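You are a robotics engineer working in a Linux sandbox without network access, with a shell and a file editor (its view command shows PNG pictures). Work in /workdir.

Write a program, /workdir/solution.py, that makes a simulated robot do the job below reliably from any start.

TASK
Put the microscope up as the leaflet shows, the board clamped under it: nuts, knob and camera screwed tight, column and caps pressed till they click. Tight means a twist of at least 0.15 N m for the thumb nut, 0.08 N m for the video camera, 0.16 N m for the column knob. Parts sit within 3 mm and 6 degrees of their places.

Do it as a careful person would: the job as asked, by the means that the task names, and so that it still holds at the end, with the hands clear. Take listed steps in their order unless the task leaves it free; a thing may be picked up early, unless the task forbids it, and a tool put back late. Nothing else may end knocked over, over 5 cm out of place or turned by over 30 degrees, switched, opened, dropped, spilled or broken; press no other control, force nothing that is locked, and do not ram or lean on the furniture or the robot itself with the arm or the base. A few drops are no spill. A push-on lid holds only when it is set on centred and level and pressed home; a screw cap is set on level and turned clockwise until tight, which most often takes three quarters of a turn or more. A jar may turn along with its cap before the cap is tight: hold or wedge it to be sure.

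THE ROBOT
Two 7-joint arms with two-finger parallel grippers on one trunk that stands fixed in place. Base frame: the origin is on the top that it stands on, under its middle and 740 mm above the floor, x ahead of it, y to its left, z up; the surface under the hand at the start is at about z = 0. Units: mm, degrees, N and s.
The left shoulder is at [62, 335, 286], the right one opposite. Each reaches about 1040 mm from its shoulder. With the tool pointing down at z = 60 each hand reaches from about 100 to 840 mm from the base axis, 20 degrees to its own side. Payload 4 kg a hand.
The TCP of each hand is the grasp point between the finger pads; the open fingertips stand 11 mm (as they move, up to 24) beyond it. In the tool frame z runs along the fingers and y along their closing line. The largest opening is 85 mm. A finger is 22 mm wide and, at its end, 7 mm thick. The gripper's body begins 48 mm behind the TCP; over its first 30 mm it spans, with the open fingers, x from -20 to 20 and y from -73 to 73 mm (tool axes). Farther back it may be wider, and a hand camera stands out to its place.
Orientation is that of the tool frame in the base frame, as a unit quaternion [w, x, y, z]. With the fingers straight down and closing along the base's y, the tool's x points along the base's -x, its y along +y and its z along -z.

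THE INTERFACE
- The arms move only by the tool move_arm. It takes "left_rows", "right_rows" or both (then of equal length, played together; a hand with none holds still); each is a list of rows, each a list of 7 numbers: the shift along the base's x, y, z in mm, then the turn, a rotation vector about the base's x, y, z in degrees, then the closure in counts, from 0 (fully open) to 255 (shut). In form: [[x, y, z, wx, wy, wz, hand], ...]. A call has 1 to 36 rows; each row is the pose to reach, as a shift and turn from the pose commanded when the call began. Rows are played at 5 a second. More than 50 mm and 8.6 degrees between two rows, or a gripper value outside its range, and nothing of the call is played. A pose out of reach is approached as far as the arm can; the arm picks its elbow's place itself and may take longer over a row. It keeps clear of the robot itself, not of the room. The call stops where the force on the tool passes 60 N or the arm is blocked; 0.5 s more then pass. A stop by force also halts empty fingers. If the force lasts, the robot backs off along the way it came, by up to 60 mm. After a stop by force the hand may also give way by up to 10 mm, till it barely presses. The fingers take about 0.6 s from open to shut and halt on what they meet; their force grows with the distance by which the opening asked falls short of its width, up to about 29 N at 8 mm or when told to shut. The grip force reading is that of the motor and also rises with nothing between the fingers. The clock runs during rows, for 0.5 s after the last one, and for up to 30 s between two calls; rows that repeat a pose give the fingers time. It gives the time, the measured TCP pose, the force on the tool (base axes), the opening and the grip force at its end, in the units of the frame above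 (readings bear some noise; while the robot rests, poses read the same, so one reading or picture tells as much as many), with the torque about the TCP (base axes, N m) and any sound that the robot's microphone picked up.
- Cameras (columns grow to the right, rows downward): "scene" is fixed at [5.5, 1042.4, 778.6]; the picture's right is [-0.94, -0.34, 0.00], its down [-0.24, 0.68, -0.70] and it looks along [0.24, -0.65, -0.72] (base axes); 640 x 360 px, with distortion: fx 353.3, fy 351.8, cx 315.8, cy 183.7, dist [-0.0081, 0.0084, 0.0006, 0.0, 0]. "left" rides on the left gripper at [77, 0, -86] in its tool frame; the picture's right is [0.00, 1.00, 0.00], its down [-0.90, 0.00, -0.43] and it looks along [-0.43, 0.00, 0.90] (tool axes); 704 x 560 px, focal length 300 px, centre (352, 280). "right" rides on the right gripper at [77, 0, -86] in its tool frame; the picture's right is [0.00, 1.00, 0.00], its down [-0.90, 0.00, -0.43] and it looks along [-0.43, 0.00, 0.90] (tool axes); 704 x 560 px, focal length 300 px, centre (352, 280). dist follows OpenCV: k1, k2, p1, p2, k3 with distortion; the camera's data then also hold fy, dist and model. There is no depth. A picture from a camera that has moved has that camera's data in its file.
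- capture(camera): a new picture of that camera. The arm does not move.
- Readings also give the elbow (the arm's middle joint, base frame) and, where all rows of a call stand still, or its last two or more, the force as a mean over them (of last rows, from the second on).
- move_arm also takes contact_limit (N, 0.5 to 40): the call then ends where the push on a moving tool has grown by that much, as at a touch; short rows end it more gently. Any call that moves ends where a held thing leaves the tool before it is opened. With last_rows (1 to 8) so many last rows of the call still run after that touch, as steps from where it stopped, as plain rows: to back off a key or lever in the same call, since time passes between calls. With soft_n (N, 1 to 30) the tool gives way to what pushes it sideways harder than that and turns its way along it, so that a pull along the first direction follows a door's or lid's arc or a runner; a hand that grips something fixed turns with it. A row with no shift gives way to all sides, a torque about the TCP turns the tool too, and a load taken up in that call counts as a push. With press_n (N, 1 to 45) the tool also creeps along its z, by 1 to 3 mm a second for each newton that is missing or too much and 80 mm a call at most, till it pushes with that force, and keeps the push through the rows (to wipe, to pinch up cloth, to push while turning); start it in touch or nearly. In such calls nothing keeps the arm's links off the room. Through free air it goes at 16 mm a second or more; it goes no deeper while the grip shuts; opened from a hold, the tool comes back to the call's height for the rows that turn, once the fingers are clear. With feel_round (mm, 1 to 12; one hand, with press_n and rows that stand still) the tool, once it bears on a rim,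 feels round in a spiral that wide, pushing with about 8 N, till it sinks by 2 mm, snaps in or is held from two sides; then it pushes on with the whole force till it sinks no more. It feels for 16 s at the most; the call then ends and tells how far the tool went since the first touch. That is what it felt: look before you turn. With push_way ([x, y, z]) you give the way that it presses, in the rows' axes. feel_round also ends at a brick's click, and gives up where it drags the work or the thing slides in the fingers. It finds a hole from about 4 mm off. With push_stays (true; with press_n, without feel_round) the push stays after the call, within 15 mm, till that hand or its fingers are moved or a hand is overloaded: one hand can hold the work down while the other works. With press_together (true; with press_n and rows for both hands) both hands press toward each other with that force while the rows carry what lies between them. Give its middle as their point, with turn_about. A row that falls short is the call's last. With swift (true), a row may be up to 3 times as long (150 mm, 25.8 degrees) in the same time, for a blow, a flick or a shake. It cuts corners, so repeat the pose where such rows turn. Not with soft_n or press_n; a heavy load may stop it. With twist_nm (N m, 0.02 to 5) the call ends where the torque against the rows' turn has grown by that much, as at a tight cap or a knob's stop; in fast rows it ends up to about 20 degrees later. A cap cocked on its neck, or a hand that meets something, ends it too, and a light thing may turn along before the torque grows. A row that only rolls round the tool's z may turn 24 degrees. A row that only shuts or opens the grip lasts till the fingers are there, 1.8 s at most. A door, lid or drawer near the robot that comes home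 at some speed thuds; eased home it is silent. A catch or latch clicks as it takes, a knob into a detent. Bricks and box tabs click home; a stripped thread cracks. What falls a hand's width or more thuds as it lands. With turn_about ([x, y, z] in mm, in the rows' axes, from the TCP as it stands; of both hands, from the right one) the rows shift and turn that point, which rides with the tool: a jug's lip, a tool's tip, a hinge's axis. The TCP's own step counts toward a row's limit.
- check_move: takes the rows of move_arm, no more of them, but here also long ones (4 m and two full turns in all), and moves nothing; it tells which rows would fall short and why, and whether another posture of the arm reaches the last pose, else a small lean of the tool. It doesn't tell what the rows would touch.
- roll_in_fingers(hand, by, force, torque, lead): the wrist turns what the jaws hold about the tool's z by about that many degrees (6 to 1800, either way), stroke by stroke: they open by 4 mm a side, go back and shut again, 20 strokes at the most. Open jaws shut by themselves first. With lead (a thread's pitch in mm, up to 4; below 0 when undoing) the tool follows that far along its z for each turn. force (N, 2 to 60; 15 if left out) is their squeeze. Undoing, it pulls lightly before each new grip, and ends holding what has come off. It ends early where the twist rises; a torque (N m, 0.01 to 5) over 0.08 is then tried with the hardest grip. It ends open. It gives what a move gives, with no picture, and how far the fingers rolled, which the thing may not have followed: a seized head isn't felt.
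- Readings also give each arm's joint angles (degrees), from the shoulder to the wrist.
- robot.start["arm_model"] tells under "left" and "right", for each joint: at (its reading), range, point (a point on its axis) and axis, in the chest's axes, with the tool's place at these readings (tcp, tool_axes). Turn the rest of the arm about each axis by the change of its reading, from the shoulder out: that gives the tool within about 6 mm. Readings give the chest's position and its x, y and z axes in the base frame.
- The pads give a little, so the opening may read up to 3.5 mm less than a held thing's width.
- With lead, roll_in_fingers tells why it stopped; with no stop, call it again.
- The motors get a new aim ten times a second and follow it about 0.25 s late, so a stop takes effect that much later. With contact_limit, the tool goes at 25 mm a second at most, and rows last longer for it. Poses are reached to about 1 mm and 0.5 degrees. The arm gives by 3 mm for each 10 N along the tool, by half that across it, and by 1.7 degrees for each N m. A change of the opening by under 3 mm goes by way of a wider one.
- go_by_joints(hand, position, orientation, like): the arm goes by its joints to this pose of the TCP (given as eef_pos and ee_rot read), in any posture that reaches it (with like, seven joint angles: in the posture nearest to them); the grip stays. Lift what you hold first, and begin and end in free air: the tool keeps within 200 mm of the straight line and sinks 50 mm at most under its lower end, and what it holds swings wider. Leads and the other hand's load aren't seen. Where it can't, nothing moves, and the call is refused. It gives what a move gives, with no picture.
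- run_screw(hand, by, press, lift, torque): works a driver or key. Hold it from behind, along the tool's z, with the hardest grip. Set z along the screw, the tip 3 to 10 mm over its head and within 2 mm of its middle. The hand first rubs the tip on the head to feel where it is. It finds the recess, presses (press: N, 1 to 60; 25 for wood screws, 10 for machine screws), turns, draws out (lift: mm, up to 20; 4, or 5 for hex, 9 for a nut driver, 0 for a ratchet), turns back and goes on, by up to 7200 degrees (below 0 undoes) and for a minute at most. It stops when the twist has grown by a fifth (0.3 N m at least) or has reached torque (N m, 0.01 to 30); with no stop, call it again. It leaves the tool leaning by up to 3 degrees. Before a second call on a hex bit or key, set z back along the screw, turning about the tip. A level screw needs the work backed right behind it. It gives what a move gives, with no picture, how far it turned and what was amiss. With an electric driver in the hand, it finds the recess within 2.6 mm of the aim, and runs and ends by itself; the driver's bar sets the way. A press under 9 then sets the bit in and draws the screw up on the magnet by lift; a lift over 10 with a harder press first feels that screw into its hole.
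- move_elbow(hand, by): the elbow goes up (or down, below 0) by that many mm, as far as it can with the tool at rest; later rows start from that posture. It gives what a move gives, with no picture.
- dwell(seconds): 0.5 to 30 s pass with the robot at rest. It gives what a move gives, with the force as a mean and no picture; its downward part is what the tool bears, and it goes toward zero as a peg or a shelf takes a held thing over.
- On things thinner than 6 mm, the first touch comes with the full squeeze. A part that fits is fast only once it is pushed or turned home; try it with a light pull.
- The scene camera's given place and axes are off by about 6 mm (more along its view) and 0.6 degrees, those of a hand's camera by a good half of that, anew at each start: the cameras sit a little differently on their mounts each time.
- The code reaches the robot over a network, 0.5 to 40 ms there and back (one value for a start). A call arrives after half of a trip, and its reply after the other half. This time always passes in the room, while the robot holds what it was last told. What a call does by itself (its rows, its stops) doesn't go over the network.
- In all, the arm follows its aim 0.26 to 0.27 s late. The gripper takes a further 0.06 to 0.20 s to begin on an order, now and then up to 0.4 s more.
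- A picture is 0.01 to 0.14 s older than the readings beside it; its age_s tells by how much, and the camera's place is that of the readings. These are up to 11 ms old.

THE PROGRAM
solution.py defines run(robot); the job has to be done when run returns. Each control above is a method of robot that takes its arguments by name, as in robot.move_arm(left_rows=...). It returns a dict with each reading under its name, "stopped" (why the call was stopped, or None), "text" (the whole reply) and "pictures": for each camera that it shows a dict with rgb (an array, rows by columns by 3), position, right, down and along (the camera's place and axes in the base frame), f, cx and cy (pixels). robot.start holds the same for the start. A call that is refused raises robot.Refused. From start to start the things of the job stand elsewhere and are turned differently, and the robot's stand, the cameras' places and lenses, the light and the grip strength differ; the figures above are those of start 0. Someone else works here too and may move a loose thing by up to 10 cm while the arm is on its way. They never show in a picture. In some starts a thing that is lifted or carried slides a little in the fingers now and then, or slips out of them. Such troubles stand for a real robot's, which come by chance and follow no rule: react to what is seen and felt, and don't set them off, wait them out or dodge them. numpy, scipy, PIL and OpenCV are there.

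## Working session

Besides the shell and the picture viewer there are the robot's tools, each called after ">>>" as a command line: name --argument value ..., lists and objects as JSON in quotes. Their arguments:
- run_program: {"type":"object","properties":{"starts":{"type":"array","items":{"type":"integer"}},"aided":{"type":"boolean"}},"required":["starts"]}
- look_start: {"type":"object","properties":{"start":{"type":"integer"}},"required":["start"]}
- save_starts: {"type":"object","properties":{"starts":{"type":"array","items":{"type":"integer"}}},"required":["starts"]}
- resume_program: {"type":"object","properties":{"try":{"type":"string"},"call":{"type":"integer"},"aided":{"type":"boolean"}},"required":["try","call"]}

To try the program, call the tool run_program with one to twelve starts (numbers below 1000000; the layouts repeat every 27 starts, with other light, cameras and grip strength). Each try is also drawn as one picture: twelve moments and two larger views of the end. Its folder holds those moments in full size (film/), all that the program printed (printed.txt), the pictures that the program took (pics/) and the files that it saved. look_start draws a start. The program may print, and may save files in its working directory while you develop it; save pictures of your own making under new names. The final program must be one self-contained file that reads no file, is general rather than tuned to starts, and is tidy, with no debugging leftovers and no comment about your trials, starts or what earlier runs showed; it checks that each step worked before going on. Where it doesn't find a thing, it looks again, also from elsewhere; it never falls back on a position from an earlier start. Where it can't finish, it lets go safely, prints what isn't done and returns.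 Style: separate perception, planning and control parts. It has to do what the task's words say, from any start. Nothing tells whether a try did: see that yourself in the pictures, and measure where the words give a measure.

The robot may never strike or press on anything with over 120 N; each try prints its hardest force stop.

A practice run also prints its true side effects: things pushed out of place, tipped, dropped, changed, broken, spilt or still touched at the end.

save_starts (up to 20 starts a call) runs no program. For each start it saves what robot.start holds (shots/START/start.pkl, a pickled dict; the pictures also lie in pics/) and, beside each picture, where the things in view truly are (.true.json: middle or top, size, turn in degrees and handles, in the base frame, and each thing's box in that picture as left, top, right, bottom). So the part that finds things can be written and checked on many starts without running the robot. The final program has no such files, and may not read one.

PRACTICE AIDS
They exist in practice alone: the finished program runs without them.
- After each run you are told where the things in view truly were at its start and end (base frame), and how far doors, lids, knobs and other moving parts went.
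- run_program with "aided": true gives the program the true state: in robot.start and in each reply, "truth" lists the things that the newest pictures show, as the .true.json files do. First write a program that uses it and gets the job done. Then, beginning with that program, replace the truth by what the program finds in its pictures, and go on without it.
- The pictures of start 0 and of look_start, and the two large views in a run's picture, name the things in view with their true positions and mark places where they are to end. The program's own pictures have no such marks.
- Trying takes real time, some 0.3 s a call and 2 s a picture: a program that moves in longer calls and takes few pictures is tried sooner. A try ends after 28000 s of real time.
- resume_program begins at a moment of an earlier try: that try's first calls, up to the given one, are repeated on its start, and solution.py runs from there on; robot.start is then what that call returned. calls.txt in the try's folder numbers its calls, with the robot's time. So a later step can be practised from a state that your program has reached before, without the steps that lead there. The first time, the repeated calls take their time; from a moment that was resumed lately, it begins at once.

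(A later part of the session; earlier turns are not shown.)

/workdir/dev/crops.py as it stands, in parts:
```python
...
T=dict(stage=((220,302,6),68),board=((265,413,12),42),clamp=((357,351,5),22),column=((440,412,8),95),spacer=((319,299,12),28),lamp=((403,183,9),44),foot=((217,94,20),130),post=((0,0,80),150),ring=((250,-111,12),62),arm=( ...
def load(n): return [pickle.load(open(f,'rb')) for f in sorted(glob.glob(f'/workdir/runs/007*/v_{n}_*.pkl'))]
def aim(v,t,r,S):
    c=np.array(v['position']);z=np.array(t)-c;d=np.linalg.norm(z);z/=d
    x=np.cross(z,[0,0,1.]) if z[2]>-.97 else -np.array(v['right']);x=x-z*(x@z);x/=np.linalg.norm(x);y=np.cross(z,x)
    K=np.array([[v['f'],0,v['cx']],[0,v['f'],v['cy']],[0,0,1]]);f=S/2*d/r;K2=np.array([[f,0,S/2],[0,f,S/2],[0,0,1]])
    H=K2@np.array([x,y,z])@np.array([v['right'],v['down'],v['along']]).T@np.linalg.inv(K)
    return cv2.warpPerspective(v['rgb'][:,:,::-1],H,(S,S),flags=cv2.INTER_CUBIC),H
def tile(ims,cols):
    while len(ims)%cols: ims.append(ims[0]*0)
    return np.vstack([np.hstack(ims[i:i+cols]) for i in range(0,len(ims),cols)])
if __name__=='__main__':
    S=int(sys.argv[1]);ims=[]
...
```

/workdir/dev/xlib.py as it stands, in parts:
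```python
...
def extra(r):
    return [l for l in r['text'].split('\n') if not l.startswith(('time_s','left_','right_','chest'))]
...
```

View /workdir/view/a.png

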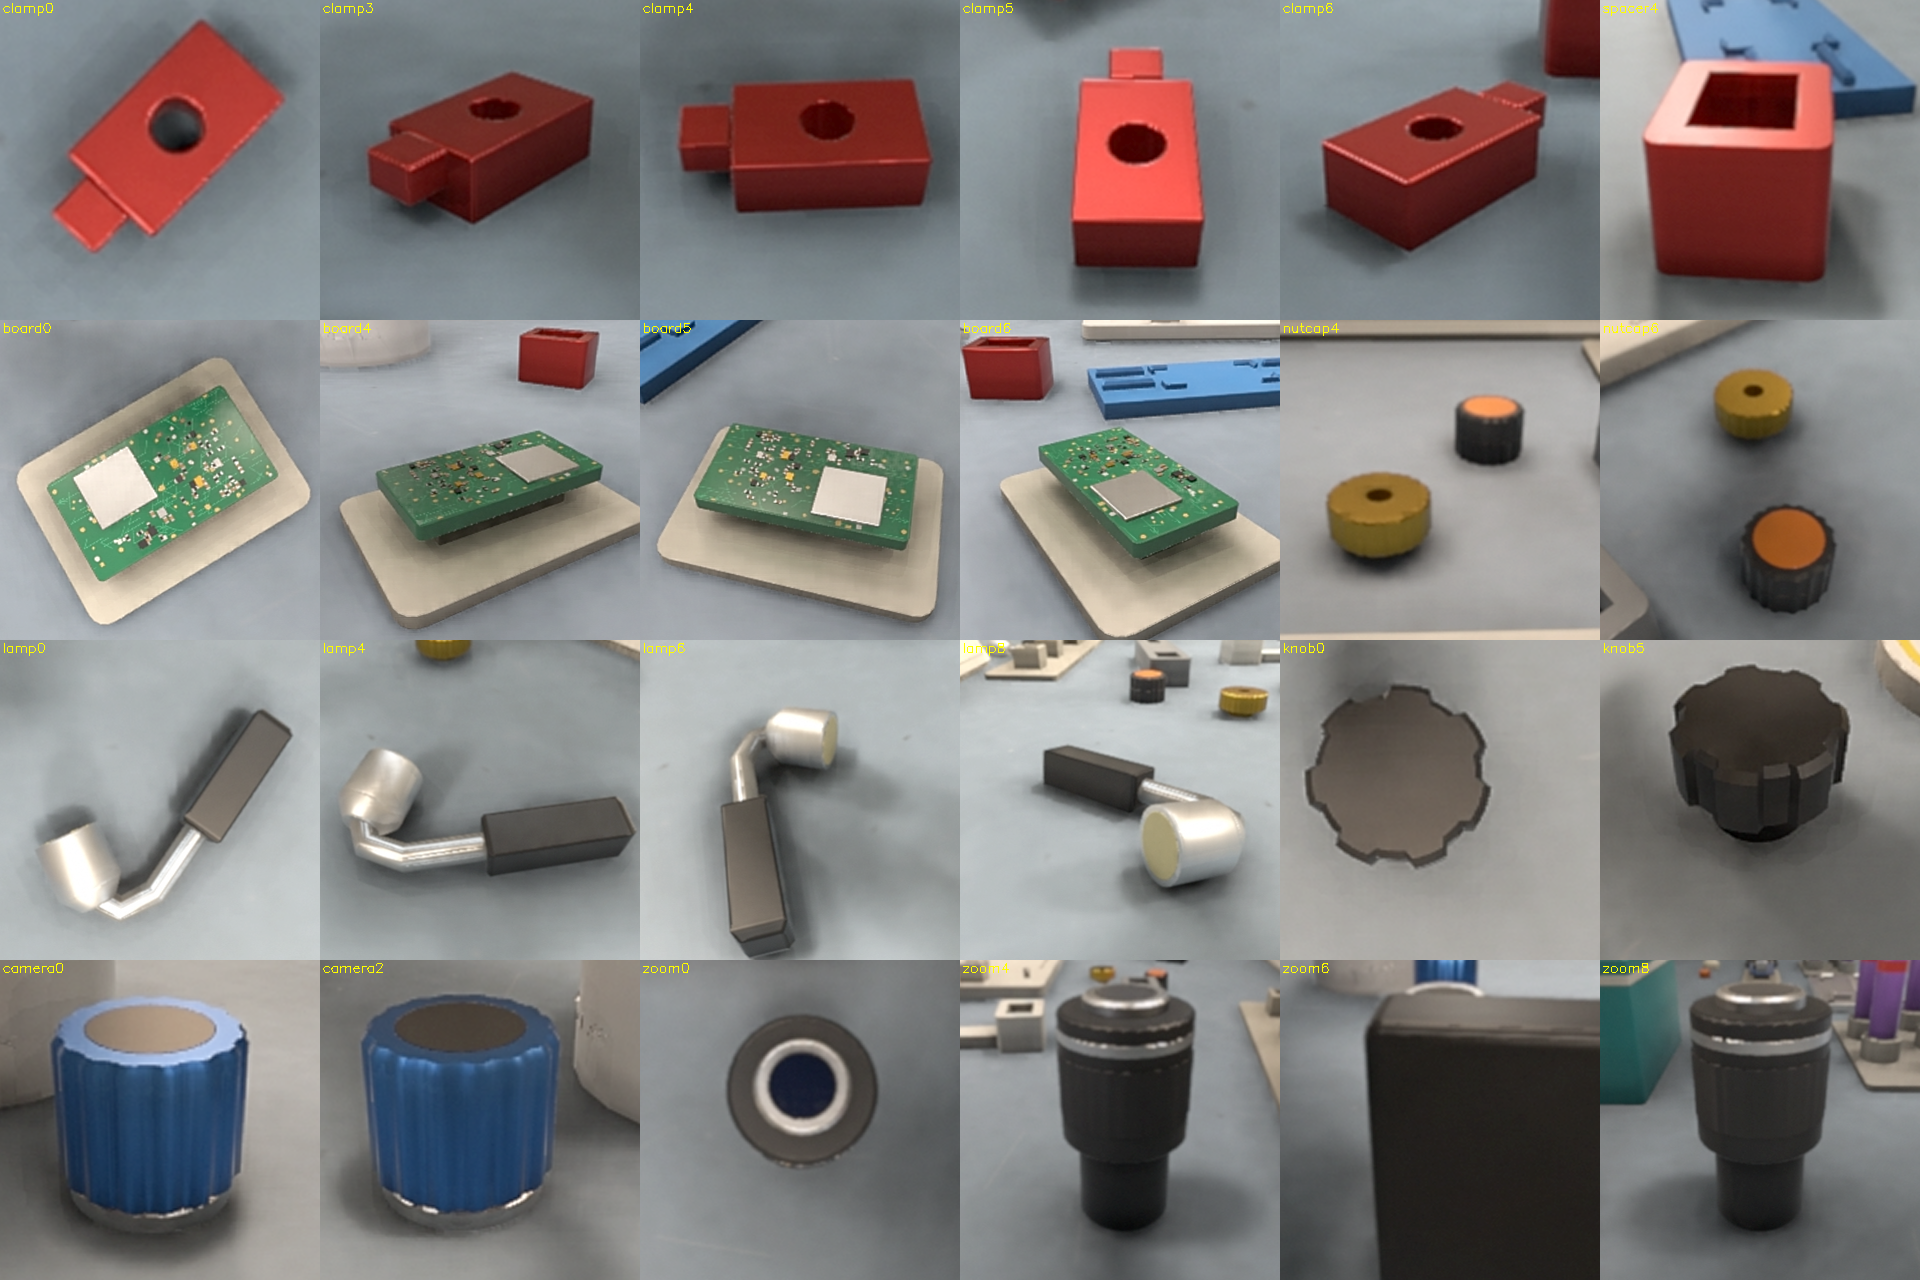

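```bash
cd /workdir/dev; python3 crops.py 490 4 foot:0,6 stage:1,3 column:1,4,8 ring:5 ring:1 arm:1 bracket:1,6 screen:4,5 post:1,3
```

```text
(no output)
```

View /workdir/view/a.png

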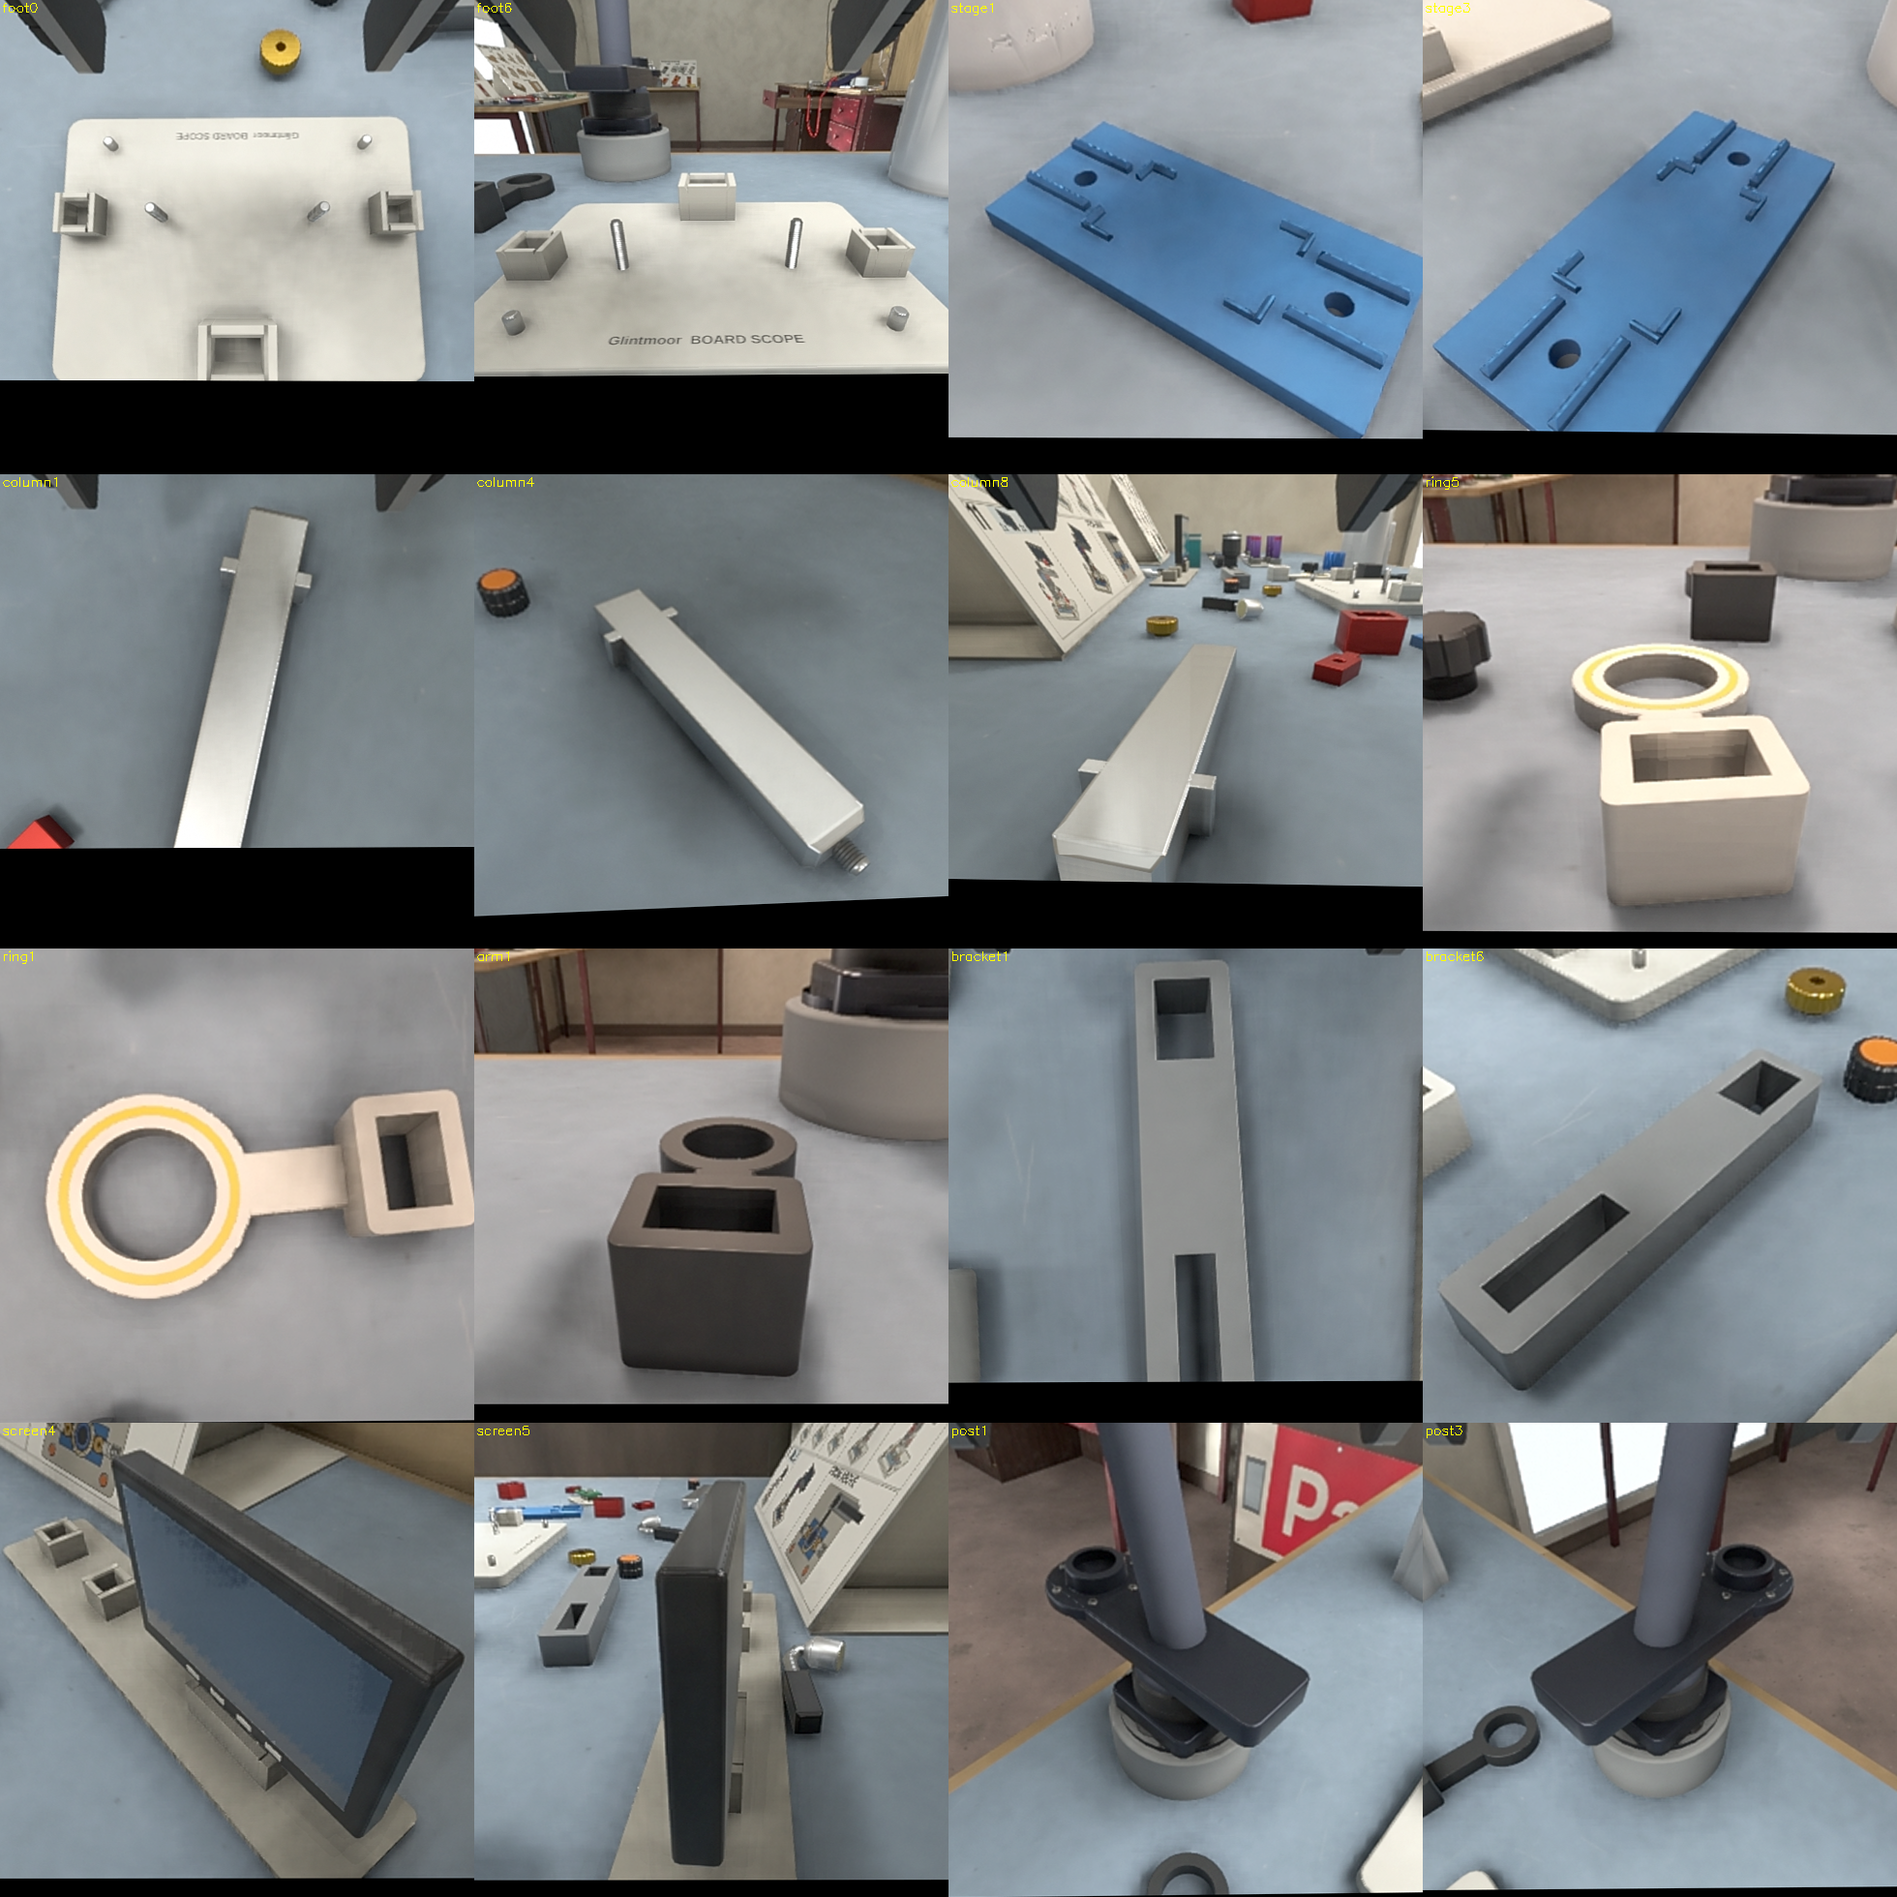

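```bash
mkdir -p /workdir/src; cd /workdir/src; cat > 00_head.py <<'E'
"""Assembles the board microscope that the leaflet shows.

The file has these parts: geometry, the kit's shapes, perception, planning, control and the job.
Lengths are in mm, angles in degrees, and poses are 4 x 4 matrices in the robot's base frame
unless a name or a docstring says otherwise.
"""
import itertools
from dataclasses import dataclass, field
from functools import cached_property, lru_cache

import cv2
import numpy as np
from scipy.spatial.transform import Rotation

cv2.setNumThreads(1)


# ======================================================================================
# Geometry
# ======================================================================================

X, Y, Z = np.eye(3)


def shift(x=0.0, y=0.0, z=0.0):
    pose = np.eye(4)
    pose[:3, 3] = x, y, z
    return pose


def turn(vector):
    """The pose that turns by a rotation vector."""
    pose = np.eye(4)
    pose[:3, :3] = cv2.Rodrigues(np.radians(np.asarray(vector, float)))[0]
    return pose


def turn_vector(pose):
    return Rotation.from_matrix(pose[..., :3, :3]).as_rotvec(degrees=True)


def inverse(pose):
    return np.linalg.inv(pose)


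def carry(pose, points):
    """Points given in the frame of a pose (or of each of several), in its parent's frame."""
    points = np.asarray(points, float)
    if pose.ndim == 2:
        return points @ pose[:3, :3].T + pose[:3, 3]
    return points @ pose[:, :3, :3].transpose(0, 2, 1) + pose[:, None, :3, 3]


def length(vectors):
    return np.sqrt(np.einsum("...i,...i", vectors, vectors))


def unit(vectors):
    return vectors / np.maximum(length(vectors), 1e-9)[..., None]


def wrap(angle):
    return (angle + 180.0) % 360.0 - 180.0


def heading(vector):
    return np.degrees(np.arctan2(vector[..., 1], vector[..., 0]))


def angle_between(a, b):
    return np.degrees(np.arccos(np.clip(np.sum(unit(a) * unit(b), -1), -1.0, 1.0)))


def gap(a, b):
    """The distance and the angle between two poses."""
    cosine = (np.sum(a[:3, :3] * b[:3, :3]) - 1.0) / 2.0
    return length(a[:3, 3] - b[:3, 3]), np.degrees(np.arccos(np.clip(cosine, -1.0, 1.0)))


def turned_about(point, vector):
    """The motion that turns about a point."""
    return shift(*point) @ turn(vector) @ shift(*-np.asarray(point, float))


def moved(pose, step):
    """A pose after a step (a shift, then a rotation vector) in its own axes."""
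    return pose @ shift(*step[:3]) @ turn(step[3:])


def rectangle(width, depth, corner=0.0):
    """An outline about the origin, anticlockwise, with corners of the given radius."""
    points = []
    for k, (sx, sy) in enumerate(((1, 1), (-1, 1), (-1, -1), (1, -1))):
        for angle in np.radians(90 * k + np.array((0, 30, 60, 90) if corner else (0,))):
            points.append((sx * (width / 2 - corner) + corner * np.cos(angle),
                           sy * (depth / 2 - corner) + corner * np.sin(angle)))
    return np.array(points)


def circle(diameter, sides=24):
    angles = np.arange(sides) * 2 * np.pi / sides
    return np.c_[np.cos(angles), np.sin(angles)] * diameter / (1 + np.cos(np.pi / sides))


class Solid:
    """A convex body, lofted through outlines at rising heights, less some convex holes."""

    def __init__(self, colour, levels, pose=np.eye(4), holes=()):
        self.colour, self.pose, self.holes = colour, pose, holes
        local = np.array([np.c_[outline, np.full(len(outline), z)] for z, outline in levels])
        low, high = local.min((0, 1)), local.max((0, 1))
        self.middle, self.half = pose @ shift(*(low + high) / 2), (high - low) / 2
        self.round = local.shape[1] > 16
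        rings = carry(pose, local)
        onward = np.roll(rings, -1, 1)
        sides = unit(np.cross((onward - rings)[:-1], rings[1:] - rings[:-1]))
        lid = np.broadcast_to(pose[:3, 2], sides[:1].shape)
        faces = np.concatenate([-lid, sides, lid])
        self.rings, self.sides = rings, sides
        self.normals = np.vstack([sides.reshape(-1, 3), -pose[:3, 2], pose[:3, 2]])
        on_faces = np.vstack([rings[:-1].reshape(-1, 3), rings[0, 0], rings[-1, 0]])
        self.offsets = np.sum(self.normals * on_faces, 1)
        level_edges = np.stack([rings, onward, faces[:-1], faces[1:]], 2)
        rising_edges = np.stack([rings[:-1], rings[1:], np.roll(sides, 1, 1), sides], 2)
        own = np.concatenate([level_edges, rising_edges]).reshape(-1, 4, 3)
        # Each edge: its two ends and the outward normals of the two faces that meet in it.
        self.edges = np.concatenate([own] + [hole.edges_as_hole() for hole in holes])

    def edges_as_hole(self):
        edges = self.edges.copy()
        walls = np.abs(edges[:, 2:] @ self.pose[:3, 2]) < 0.99
        edges[:, 2:][walls] *= -1
        return edges

    def depth_of(self, points):
        """How deep points lie inside the body (below zero outside)."""
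        depth = (self.offsets - points @ self.normals.T).min(1)
        for hole in self.holes:
            depth = np.minimum(depth, -hole.depth_of(points))
        return depth

    def span(self, eye, rays, grown):
        """The shares of each ray from the eye at which it enters and leaves the outer body."""
        rate = rays @ self.normals.T
        rate[np.abs(rate) < 1e-9] = 1e-9
        share = (self.offsets + grown - self.normals @ eye) / rate
        return (np.where(rate < 0, share, 0.0).max(1),
                np.minimum(np.where(rate > 0, share, 1.0).min(1), 1.0))

    def hides(self, eye, rays):
        """Which rays from the eye pass through the body before they end."""
        hidden = np.zeros(len(rays), bool)
        to_middle = self.middle[:3, 3] - eye
        passing = to_middle @ to_middle - (rays @ to_middle) ** 2 / np.sum(rays * rays, 1)
        near = np.flatnonzero(passing < self.half @ self.half)
        if len(near):
            enter, leave = self.span(eye, rays[near], -0.15)
            blocked = enter < leave
            for hole in self.holes:
                hole_enter, hole_leave = hole.span(eye, rays[near], 0.15)
                blocked &= ~((hole_enter <= enter) & (hole_leave >= leave))
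            hidden[near] = blocked
        return hidden


def box(colour, width, depth, low, high, x=0.0, y=0.0, corner=0.0, holes=()):
    outline = rectangle(width, depth, corner)
    return Solid(colour, [(low, outline), (high, outline)], shift(x, y), holes)


def lathe(colour, profile, pose=np.eye(4), holes=()):
    """A round body; the profile lists pairs of height and diameter."""
    return Solid(colour, [(z, circle(diameter)) for z, diameter in profile], pose, holes)


def disc(colour, diameter, low, high, x=0.0, y=0.0, holes=()):
    return lathe(colour, [(low, diameter), (high, diameter)], shift(x, y), holes)


def tapered(colour, profile, x=0.0, y=0.0):
    """A bar; the profile lists triples of height, width and depth."""
    return Solid(colour, [(z, rectangle(w, d)) for z, w, d in profile], shift(x, y))
E
cd ../dev; cat > measure.py <<'E'
import sys;exec(open('/workdir/src/00_head.py').read())
from crops import *
np.set_printoptions(precision=2,suppress=True,linewidth=170)
class P(dict):
    def __getattr__(s,k): return s[k]
def sock(p,w,d,iw,id_,lo,hi,x,y,c): return box('',w,d,lo,hi,x,y,holes=[tapered('',[(lo,iw,id_),(hi-3,iw,id_),(hi,iw+c,id_+c)],x,y)])
def sleeve(w,d,h,iw,id_,c=3): return box('',w,d,0,h,corner=c,holes=[box('',iw,id_,0,h)])
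def at(x,y,yaw,z=0): return shift(x,y,z)@turn(Z*yaw)
M={}
M['foot']=(at(217,94,90),dict(w=200,d=150,h=10,c=10,sx=42,sy=-15,sd=6,sh=40,px=75,py=-56,pd=6,ph=19,lx=85,ly=-15,lw=22,ld=22,lh=26,li=11,lc=3,cy=55,cw=35,cd=27,ch=34,ci=25,cj=17,cc=3),
 lambda p:[box('',p.w,p.d,0,p.h,corner=p.c),sock(p,p.cw,p.cd,p.ci,p.cj,p.h,p.ch,0,p.cy,p.cc)]+[q for s in(1,-1) for q in(disc('',p.sd,p.h,p.sh,s*p.sx,p.sy),disc('',p.pd,p.h,p.ph,s*p.px,p.py),sock(p,p.lw,p.ld,p.li,p.li,p.h,p.lh,s*p.lx,p.ly,p.lc))])
M['stage']=(at(220,302,11),dict(w=116,d=54,h=9,hx=42,hd=7.5,rx=42,rl=24,ry=9.5,rw=2,rh=12),
 lambda p:[box('',p.w,p.d,0,p.h,holes=[disc('',p.hd,0,p.h,s*p.hx) for s in(1,-1)])]+[box('',p.rl,p.rw,p.h,p.rh,s*p.rx,t*p.ry) for s in(1,-1) for t in(1,-1)])
M['board']=(at(265,413,-60),dict(w=52,d=28,lo=12,hi=16,sw=16,sd=16,sx=-13,sy=3,sh=17,bw=72,bd=48,bh=3,bx=0.,by=0.),
 lambda p:[box('',p.w,p.d,p.lo,p.hi,corner=1.5),box('',p.sw,p.sd,p.hi,p.sh,p.sx,p.sy),box('',p.bw,p.bd,0,p.bh,p.bx,p.by,corner=5)])
M['clamp']=(at(357,351,46)@shift(3.5),dict(a=13,b=13,d=16,h=10,hd=7.5,n=20,nd=8,nl=4,nh=10),
 lambda p:[box('',p.a+p.b,p.d,0,p.h,(p.a-p.b)/2,holes=[disc('',p.hd,0,p.h)]),box('',p.n-p.b,p.nd,p.nl,p.nh,-(p.n+p.b)/2)])
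M['column']=(at(440,412,-12,8)@turn(X*90)@shift(0,0,-78),dict(w=24,L=148,t=3,tw=20,s=156,sd=6,a=24,b=28,ew=36,ed=14),
 lambda p:[tapered('',[(0,p.w-3,13),(2,p.w,16),(p.L-p.t,p.w,16),(p.L,p.tw,p.tw-8)]),disc('',p.sd,p.L,p.s),box('',p.ew,p.ed,p.a,p.b)])
M['spacer']=(at(319,299,175),dict(w=36,d=28,h=24,iw=25,id=17,c=3),lambda p:[sleeve(p.w,p.d,p.h,p.iw,p.id,p.c)])
M['ring']=(at(250,-111,-84)@shift(0,42.5),dict(w=36,d=28,h=24,iw=25,id=17,y=-70,D=58,I=38,rh=10,aw=18,ah=10),
 lambda p:[sleeve(p.w,p.d,p.h,p.iw,p.id),disc('',p.D,0,p.rh,0,p.y,holes=[disc('',p.I,0,p.rh,0,p.y)]),box('',p.aw,30,0,p.ah,0,-28.5)])
M['arm']=(at(111,-80,-94)@shift(0,39.5),dict(w=36,d=28,h=30,iw=25,id=17,y=-70,D=46,I=31,rh=14,aw=18,ah=14),M['ring'][2])
M['bracket']=(at(372,-64,-87)@shift(-49),dict(a=18,b=116,d=28,h=20,iw=25,id=17,x=86,sw=41,sd=11),
 lambda p:[box('',p.a+p.b,p.d,0,p.h,(p.b-p.a)/2,corner=3,holes=[box('',p.iw,p.id,0,p.h),box('',p.sw,p.sd,0,p.h,p.x)])])
M['screen']=(at(458,-220,-95),dict(w=128,d=14,lo=21,hi=103),lambda p:[box('',p.w,p.d,p.lo,p.hi)])
M['zoom']=(at(358,-274,0),dict(a=30,ah=24,b=40,bh=72,c=25,ch=76,g=18),lambda p:[disc('',p.a,0,p.ah),disc('',p.b,p.ah,p.bh),disc('',p.c,p.bh,p.ch),disc('',p.g,p.ch-.5,p.ch)])
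M['nut']=(at(337,67,0),dict(a=14,ah=3,b=24.5,bh=13,h=6.6),lambda p:[disc('',p.a,0,p.ah),disc('',p.b,p.ah,p.bh,holes=[disc('',p.h,p.ah,p.bh)])])
M['cap']=(at(386,36,0),dict(a=21.5,ah=16,b=16,bh=16.3),lambda p:[disc('',p.a,0,p.ah),disc('',p.b,p.bh-1,p.bh)])
M['knob']=(at(220,-186,0),dict(a=18,ah=8,b=31,bh=20),lambda p:[disc('',p.a,0,p.ah),disc('',p.b,p.ah,p.bh)])
M['camera']=(at(140,-272,0),dict(a=41,ah=4,b=42,bh=40,c=28),lambda p:[disc('',p.a,0,p.ah),disc('',p.b,p.ah,p.bh),disc('',p.c,p.bh-1,p.bh+.1)])
def rod(a,b,d):
    v=np.subtract(b,a);return lathe('',[(0,d),(np.hypot(*v),d)],shift(a[0],0,a[1])@turn(Y*np.degrees(np.arctan2(v[0],v[1]))))
M['lamp']=(at(403,183,-125,8)@turn(X*88)@shift(14.5,0,-37),dict(w=10,d=10,L=36,k=58,ex=-7,ez=69,hx=-11,hz=70,ha=-125,hl=20,hd=18,hc=6,nd=5),
 lambda p:[tapered('',[(0,p.w-2,p.d-2),(1.5,p.w,p.d),(p.L,p.w,p.d)]),rod((0,p.L),(0,p.k),p.nd),rod((0,p.k),(p.ex,p.ez),p.nd),lathe('',[(0,9),(p.hc,p.hd),(p.hl,p.hd)],shift(p.hx,0,p.hz)@turn(Y*p.ha))])
VN=dict(nut='nutcap',cap='nutcap')
def cam(v):
    C=np.eye(4);C[:3,:3]=np.array([v['right'],v['down'],v['along']]).T;C[:3,3]=v['position'];return C
def proj(C,f,Xw):
    c=carry(inverse(C),Xw);return c[:,:2]/c[:,2:]*f+[351.5,279.5]
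def solve(names,extra={},fixed=()):
    x={('E',i):0. for i in range(7)};ob=[]
    for n in names:
        for i in range(6): x[n,i]=0.
        for k,v in M[n][1].items(): x[n,k]=float(v)
        ob+=[(n,v) for v in load(VN.get(n,n))+(load(extra[n]) if n in extra else [])]
    x0=dict(x)
    def pose(x,n):
        T0=M[n][0];return shift(*[x[n,i] for i in range(3)])@turned_about(T0[:3,3],[x[n,i] for i in(3,4,5)])@T0
    def sol(x,n): return M[n][2](P({k:x[n,k] for k in M[n][1]}))
    def camx(x,v): return moved(cam(v),[x['E',i] for i in range(6)])
    for it,(R,dims) in enumerate([(14,0),(10,0),(7,0),(5,0),(6,1),(5,1),(4,1),(3,1),(3,1),(2,1),(2,1),(2,1)]):
        meas=[];S={n:sol(x,n) for n in names}
        for n,v in ob:
            e=np.concatenate([s.edges for s in S[n]]);cnt=np.maximum(1,(length(e[:,1]-e[:,0])/1.5).astype(int));idx=np.repeat(np.arange(len(e)),cnt);t=np.concatenate([(np.arange(c)+.5)/c for c in cnt])[:,None]
            pt=e[idx,0]*(1-t)+e[idx,1]*t;Tp=pose(x,n);C=camx(x,v);eye=carry(inverse(Tp),C[:3,3]);ray=pt-eye
            fa,fb=(ray*e[idx,2]).sum(1)<0,(ray*e[idx,3]).sum(1)<0;ok=(fa^fb)|(fa&fb&((e[idx,2]*e[idx,3]).sum(1)<.8))
            for s in S[n]: ok&=~s.hides(eye,ray)
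            f=v['f']+x['E',6];u=proj(C,f,carry(Tp,pt));d=unit(proj(C,f,carry(Tp,pt+.01*(e[idx,1]-e[idx,0])))-u);nn=d[:,::-1]*[1,-1]
            ok&=(u[:,0]>5)&(u[:,0]<699)&(u[:,1]>5)&(u[:,1]<325)&(carry(inverse(C)@Tp,pt)[:,2]>20)
            if ok.sum()<5: continue
            idx,t,u,nn,d=idx[ok],t[ok],u[ok],nn[ok],d[ok];o=np.arange(-R-1,R+1.1,.5);im=np.sqrt(v['rgb'].astype(np.float32))
            pr=sum(cv2.remap(im,(u[:,None]+o[None,:,None]*nn[:,None]+k*d[:,None]).astype(np.float32),None,cv2.INTER_LINEAR) for k in(-1,0,1))/3
            g=length(pr[:,2:]-pr[:,:-2]);g=cv2.GaussianBlur(g,(5,1),1);o=o[1:-1];pk=np.zeros_like(g);pk[:,1:-1]=(g[:,1:-1]>=g[:,2:])&(g[:,1:-1]>g[:,:-2])
            k=np.clip((pk*g*np.exp(-(o/R)**2*1.5)).argmax(1),1,len(o)-2);a=np.arange(len(k));l,m,r=g[a,k-1],g[a,k],g[a,k+1]
            off=o[k]+.25*(l-r)/np.minimum(l-2*m+r,-1e-6);w=pk[a,k]*np.clip(m/.6,0,1)**2
            meas.append((n,v,idx,t,u+np.clip(off,-R,R)[:,None]*nn,nn,w,u))
        def res(x):
            E={n:np.concatenate([s.edges for s in sol(x,n)]) for n in names}
            return np.concatenate([((proj(camx(x,v),v['f']+x['E',6],carry(pose(x,n),E[n][idx,0]*(1-t)+E[n][idx,1]*t))-q)*nn).sum(1) for n,v,idx,t,q,nn,w,u in meas])
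        keys=[k for k in x if (k[0]=='E' and (k[1]<6 or (dims and 'foot' in names))) or (k[0]!='E' and (k[1] in(0,1,5) or (k[0]=='lamp' and k[1] in(2,3,4) and dims) or (dims and isinstance(k[1],str) and k not in fixed)))]
        r=res(x);J=np.array([(res({**x,k:x[k]+.01})-r)/.01 for k in keys]).T;w0=np.concatenate([m[6] for m in meas]);dx=np.zeros(len(keys))
        pri=np.array([30. if k[0]=='E' and k[1] in(3,4,5) else .3 for k in keys]);cur=np.array([x[k]-x0[k] for k in keys])
        for j in range(6):
            w=w0/(1+((r+J@dx)/(R/4))**2)**(2 if j else 0);dx=-np.linalg.solve(J.T@(J*w[:,None])+np.diag(pri),J.T@(w*r)+pri*cur)
        for k,dv in zip(keys,dx): x[k]+=dv
    print('E',np.array([x['E',i] for i in range(7)]),'med res %.2f'%np.median(np.abs(r[w0>.3])))
    ims=[]
    for n in names:
        print(' ',n,np.array([x[n,i] for i in range(6)]),' '.join(f'{k}={x[n,k]:.1f}' for k in M[n][1]))
        ms=[m for m in meas if m[0]==n and m[1]['name']==VN.get(n,n)]
        for m in (ms[0],ms[-2]):
            tt,rr=T[VN.get(n,n)]
            if n in VN: tt,rr=M[n][0][:3,3]+[0,0,7],20
            im,H=aim(m[1],tt,rr,320)
            for q in cv2.perspectiveTransform((m[7])[None],H)[0]: cv2.circle(im,(int(round(q[0])),int(round(q[1]))),0,(0,255,0),-1)
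            ims.append(im)
    return ims
if __name__=='__main__':
    ims=[]
    for a in sys.argv[1:]: ims+=solve(a.split(','),dict(arm='ring',camera='knob',stage='board'))
    cv2.imwrite('/workdir/view/a.png',tile(ims,6))
E
export OMP_NUM_THREADS=1; time python3 measure.py foot stage,board clamp,column spacer,lamp ring,arm bracket,screen zoom,nut,cap knob,camera
```

```text
E [-2.04  0.41  4.16 -0.06  0.1   0.14 -2.1 ] med res 0.28
  foot [-0.35 -1.18  0.    0.    0.    0.12] w=200.8 d=150.3 h=12.3 c=9.7 sx=42.3 sy=-15.0 sd=5.6 sh=37.9 px=72.8 py=-57.2 pd=5.1 ph=20.5 lx=84.8 ly=-14.9 lw=20.8 ld=20.7 lh=29.0 li=13.3 lc=2.2 cy=55.6 cw=36.8 cd=28.5 ch=37.0 ci=24.9 cj=16.8 cc=3.5
E [ 1.14 -0.14  1.33  0.    0.09  0.2   0.  ] med res 0.31
  stage [ 0.6   1.24  0.    0.    0.   -0.13] w=115.9 d=53.7 h=7.7 hx=42.0 hd=7.1 rx=42.2 rl=27.5 ry=10.0 rw=2.5 rh=10.1
  board [0.08 1.11 0.   0.   0.   0.58] w=52.0 d=27.9 lo=12.0 hi=15.7 sw=15.9 sd=17.9 sx=-11.0 sy=3.1 sh=16.9 bw=70.0 bd=50.0 bh=3.6 bx=0.0 by=-0.1
E [ 0.82  0.1  -3.31  0.19 -0.1  -0.09  0.  ] med res 0.34
  clamp [-1.05  0.35  0.    0.    0.   -0.04] a=13.1 b=12.9 d=15.9 h=10.1 hd=7.3 n=20.0 nd=7.8 nl=5.0 nh=10.0
  column [-0.3   2.84  0.    0.    0.    0.08] w=24.3 L=148.7 t=0.0 tw=20.1 s=157.3 sd=7.2 a=22.7 b=28.4 ew=36.1 ed=15.7
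E [-0.67  0.52 -0.8   0.14 -0.32 -0.    0.  ] med res 0.40
  spacer [-0.38 -1.06  0.    0.    0.   -0.13] w=36.1 d=28.1 h=23.7 iw=24.7 id=16.3 c=3.0
  lamp [ 0.98  0.15 -0.11  5.24 -5.83  0.5 ] w=11.5 d=11.9 L=37.9 k=59.0 ex=-7.2 ez=69.6 hx=-11.5 hz=69.6 ha=-120.8 hl=20.5 hd=18.2 hc=5.1 nd=4.6
E [ 3.    0.01 -7.42 -0.12  0.17 -0.07  0.  ] med res 0.28
  ring [-0.75 -0.8   0.    0.    0.   -0.09] w=36.0 d=28.0 h=22.9 iw=24.5 id=16.4 y=-70.0 D=57.8 I=37.6 rh=9.0 aw=17.9 ah=8.6
  arm [-0.83 -0.44  0.    0.    0.   -0.13] w=35.7 d=28.0 h=29.0 iw=24.5 id=16.2 y=-69.8 D=45.6 I=30.5 rh=13.1 aw=18.0 ah=12.7
E [ 1.45 -0.44  0.93  0.12  0.03  0.11  0.  ] med res 0.28
  bracket [-0.11 -0.67  0.    0.    0.   -0.34] a=18.3 b=117.4 d=28.2 h=19.4 iw=24.9 id=16.7 x=89.1 sw=41.3 sd=10.9
  screen [ 0.19 -1.95  0.    0.    0.   -0.23] w=128.2 d=13.6 lo=23.0 hi=101.4
E [ 1.29 -2.93 -3.4   0.04 -0.26 -0.08  0.  ] med res 0.48
  zoom [0.91 0.22 0.   0.   0.   0.35] a=28.7 ah=25.8 b=39.7 bh=70.1 c=24.0 ch=74.9 g=17.4
  nut [ 1.37  1.05  0.    0.    0.   -1.77] a=13.7 ah=2.8 b=24.1 bh=11.6 h=6.0
  cap [ 1.64  0.33  0.    0.    0.   -0.23] a=21.5 ah=13.6 b=16.4 bh=15.4
E [-3.32 -3.03 -1.84 -0.13  0.13 -0.21  0.  ] med res 0.46
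  knob [-4.43 -2.71  0.    0.    0.   -0.76] a=19.3 ah=10.9 b=31.6 bh=22.9
  camera [ 1.32  0.47  0.    0.    0.   -0.11] a=37.3 ah=5.3 b=38.6 bh=39.8 c=27.7
real	0m13.983s
user	0m13.438s
sys	0m0.456s
```

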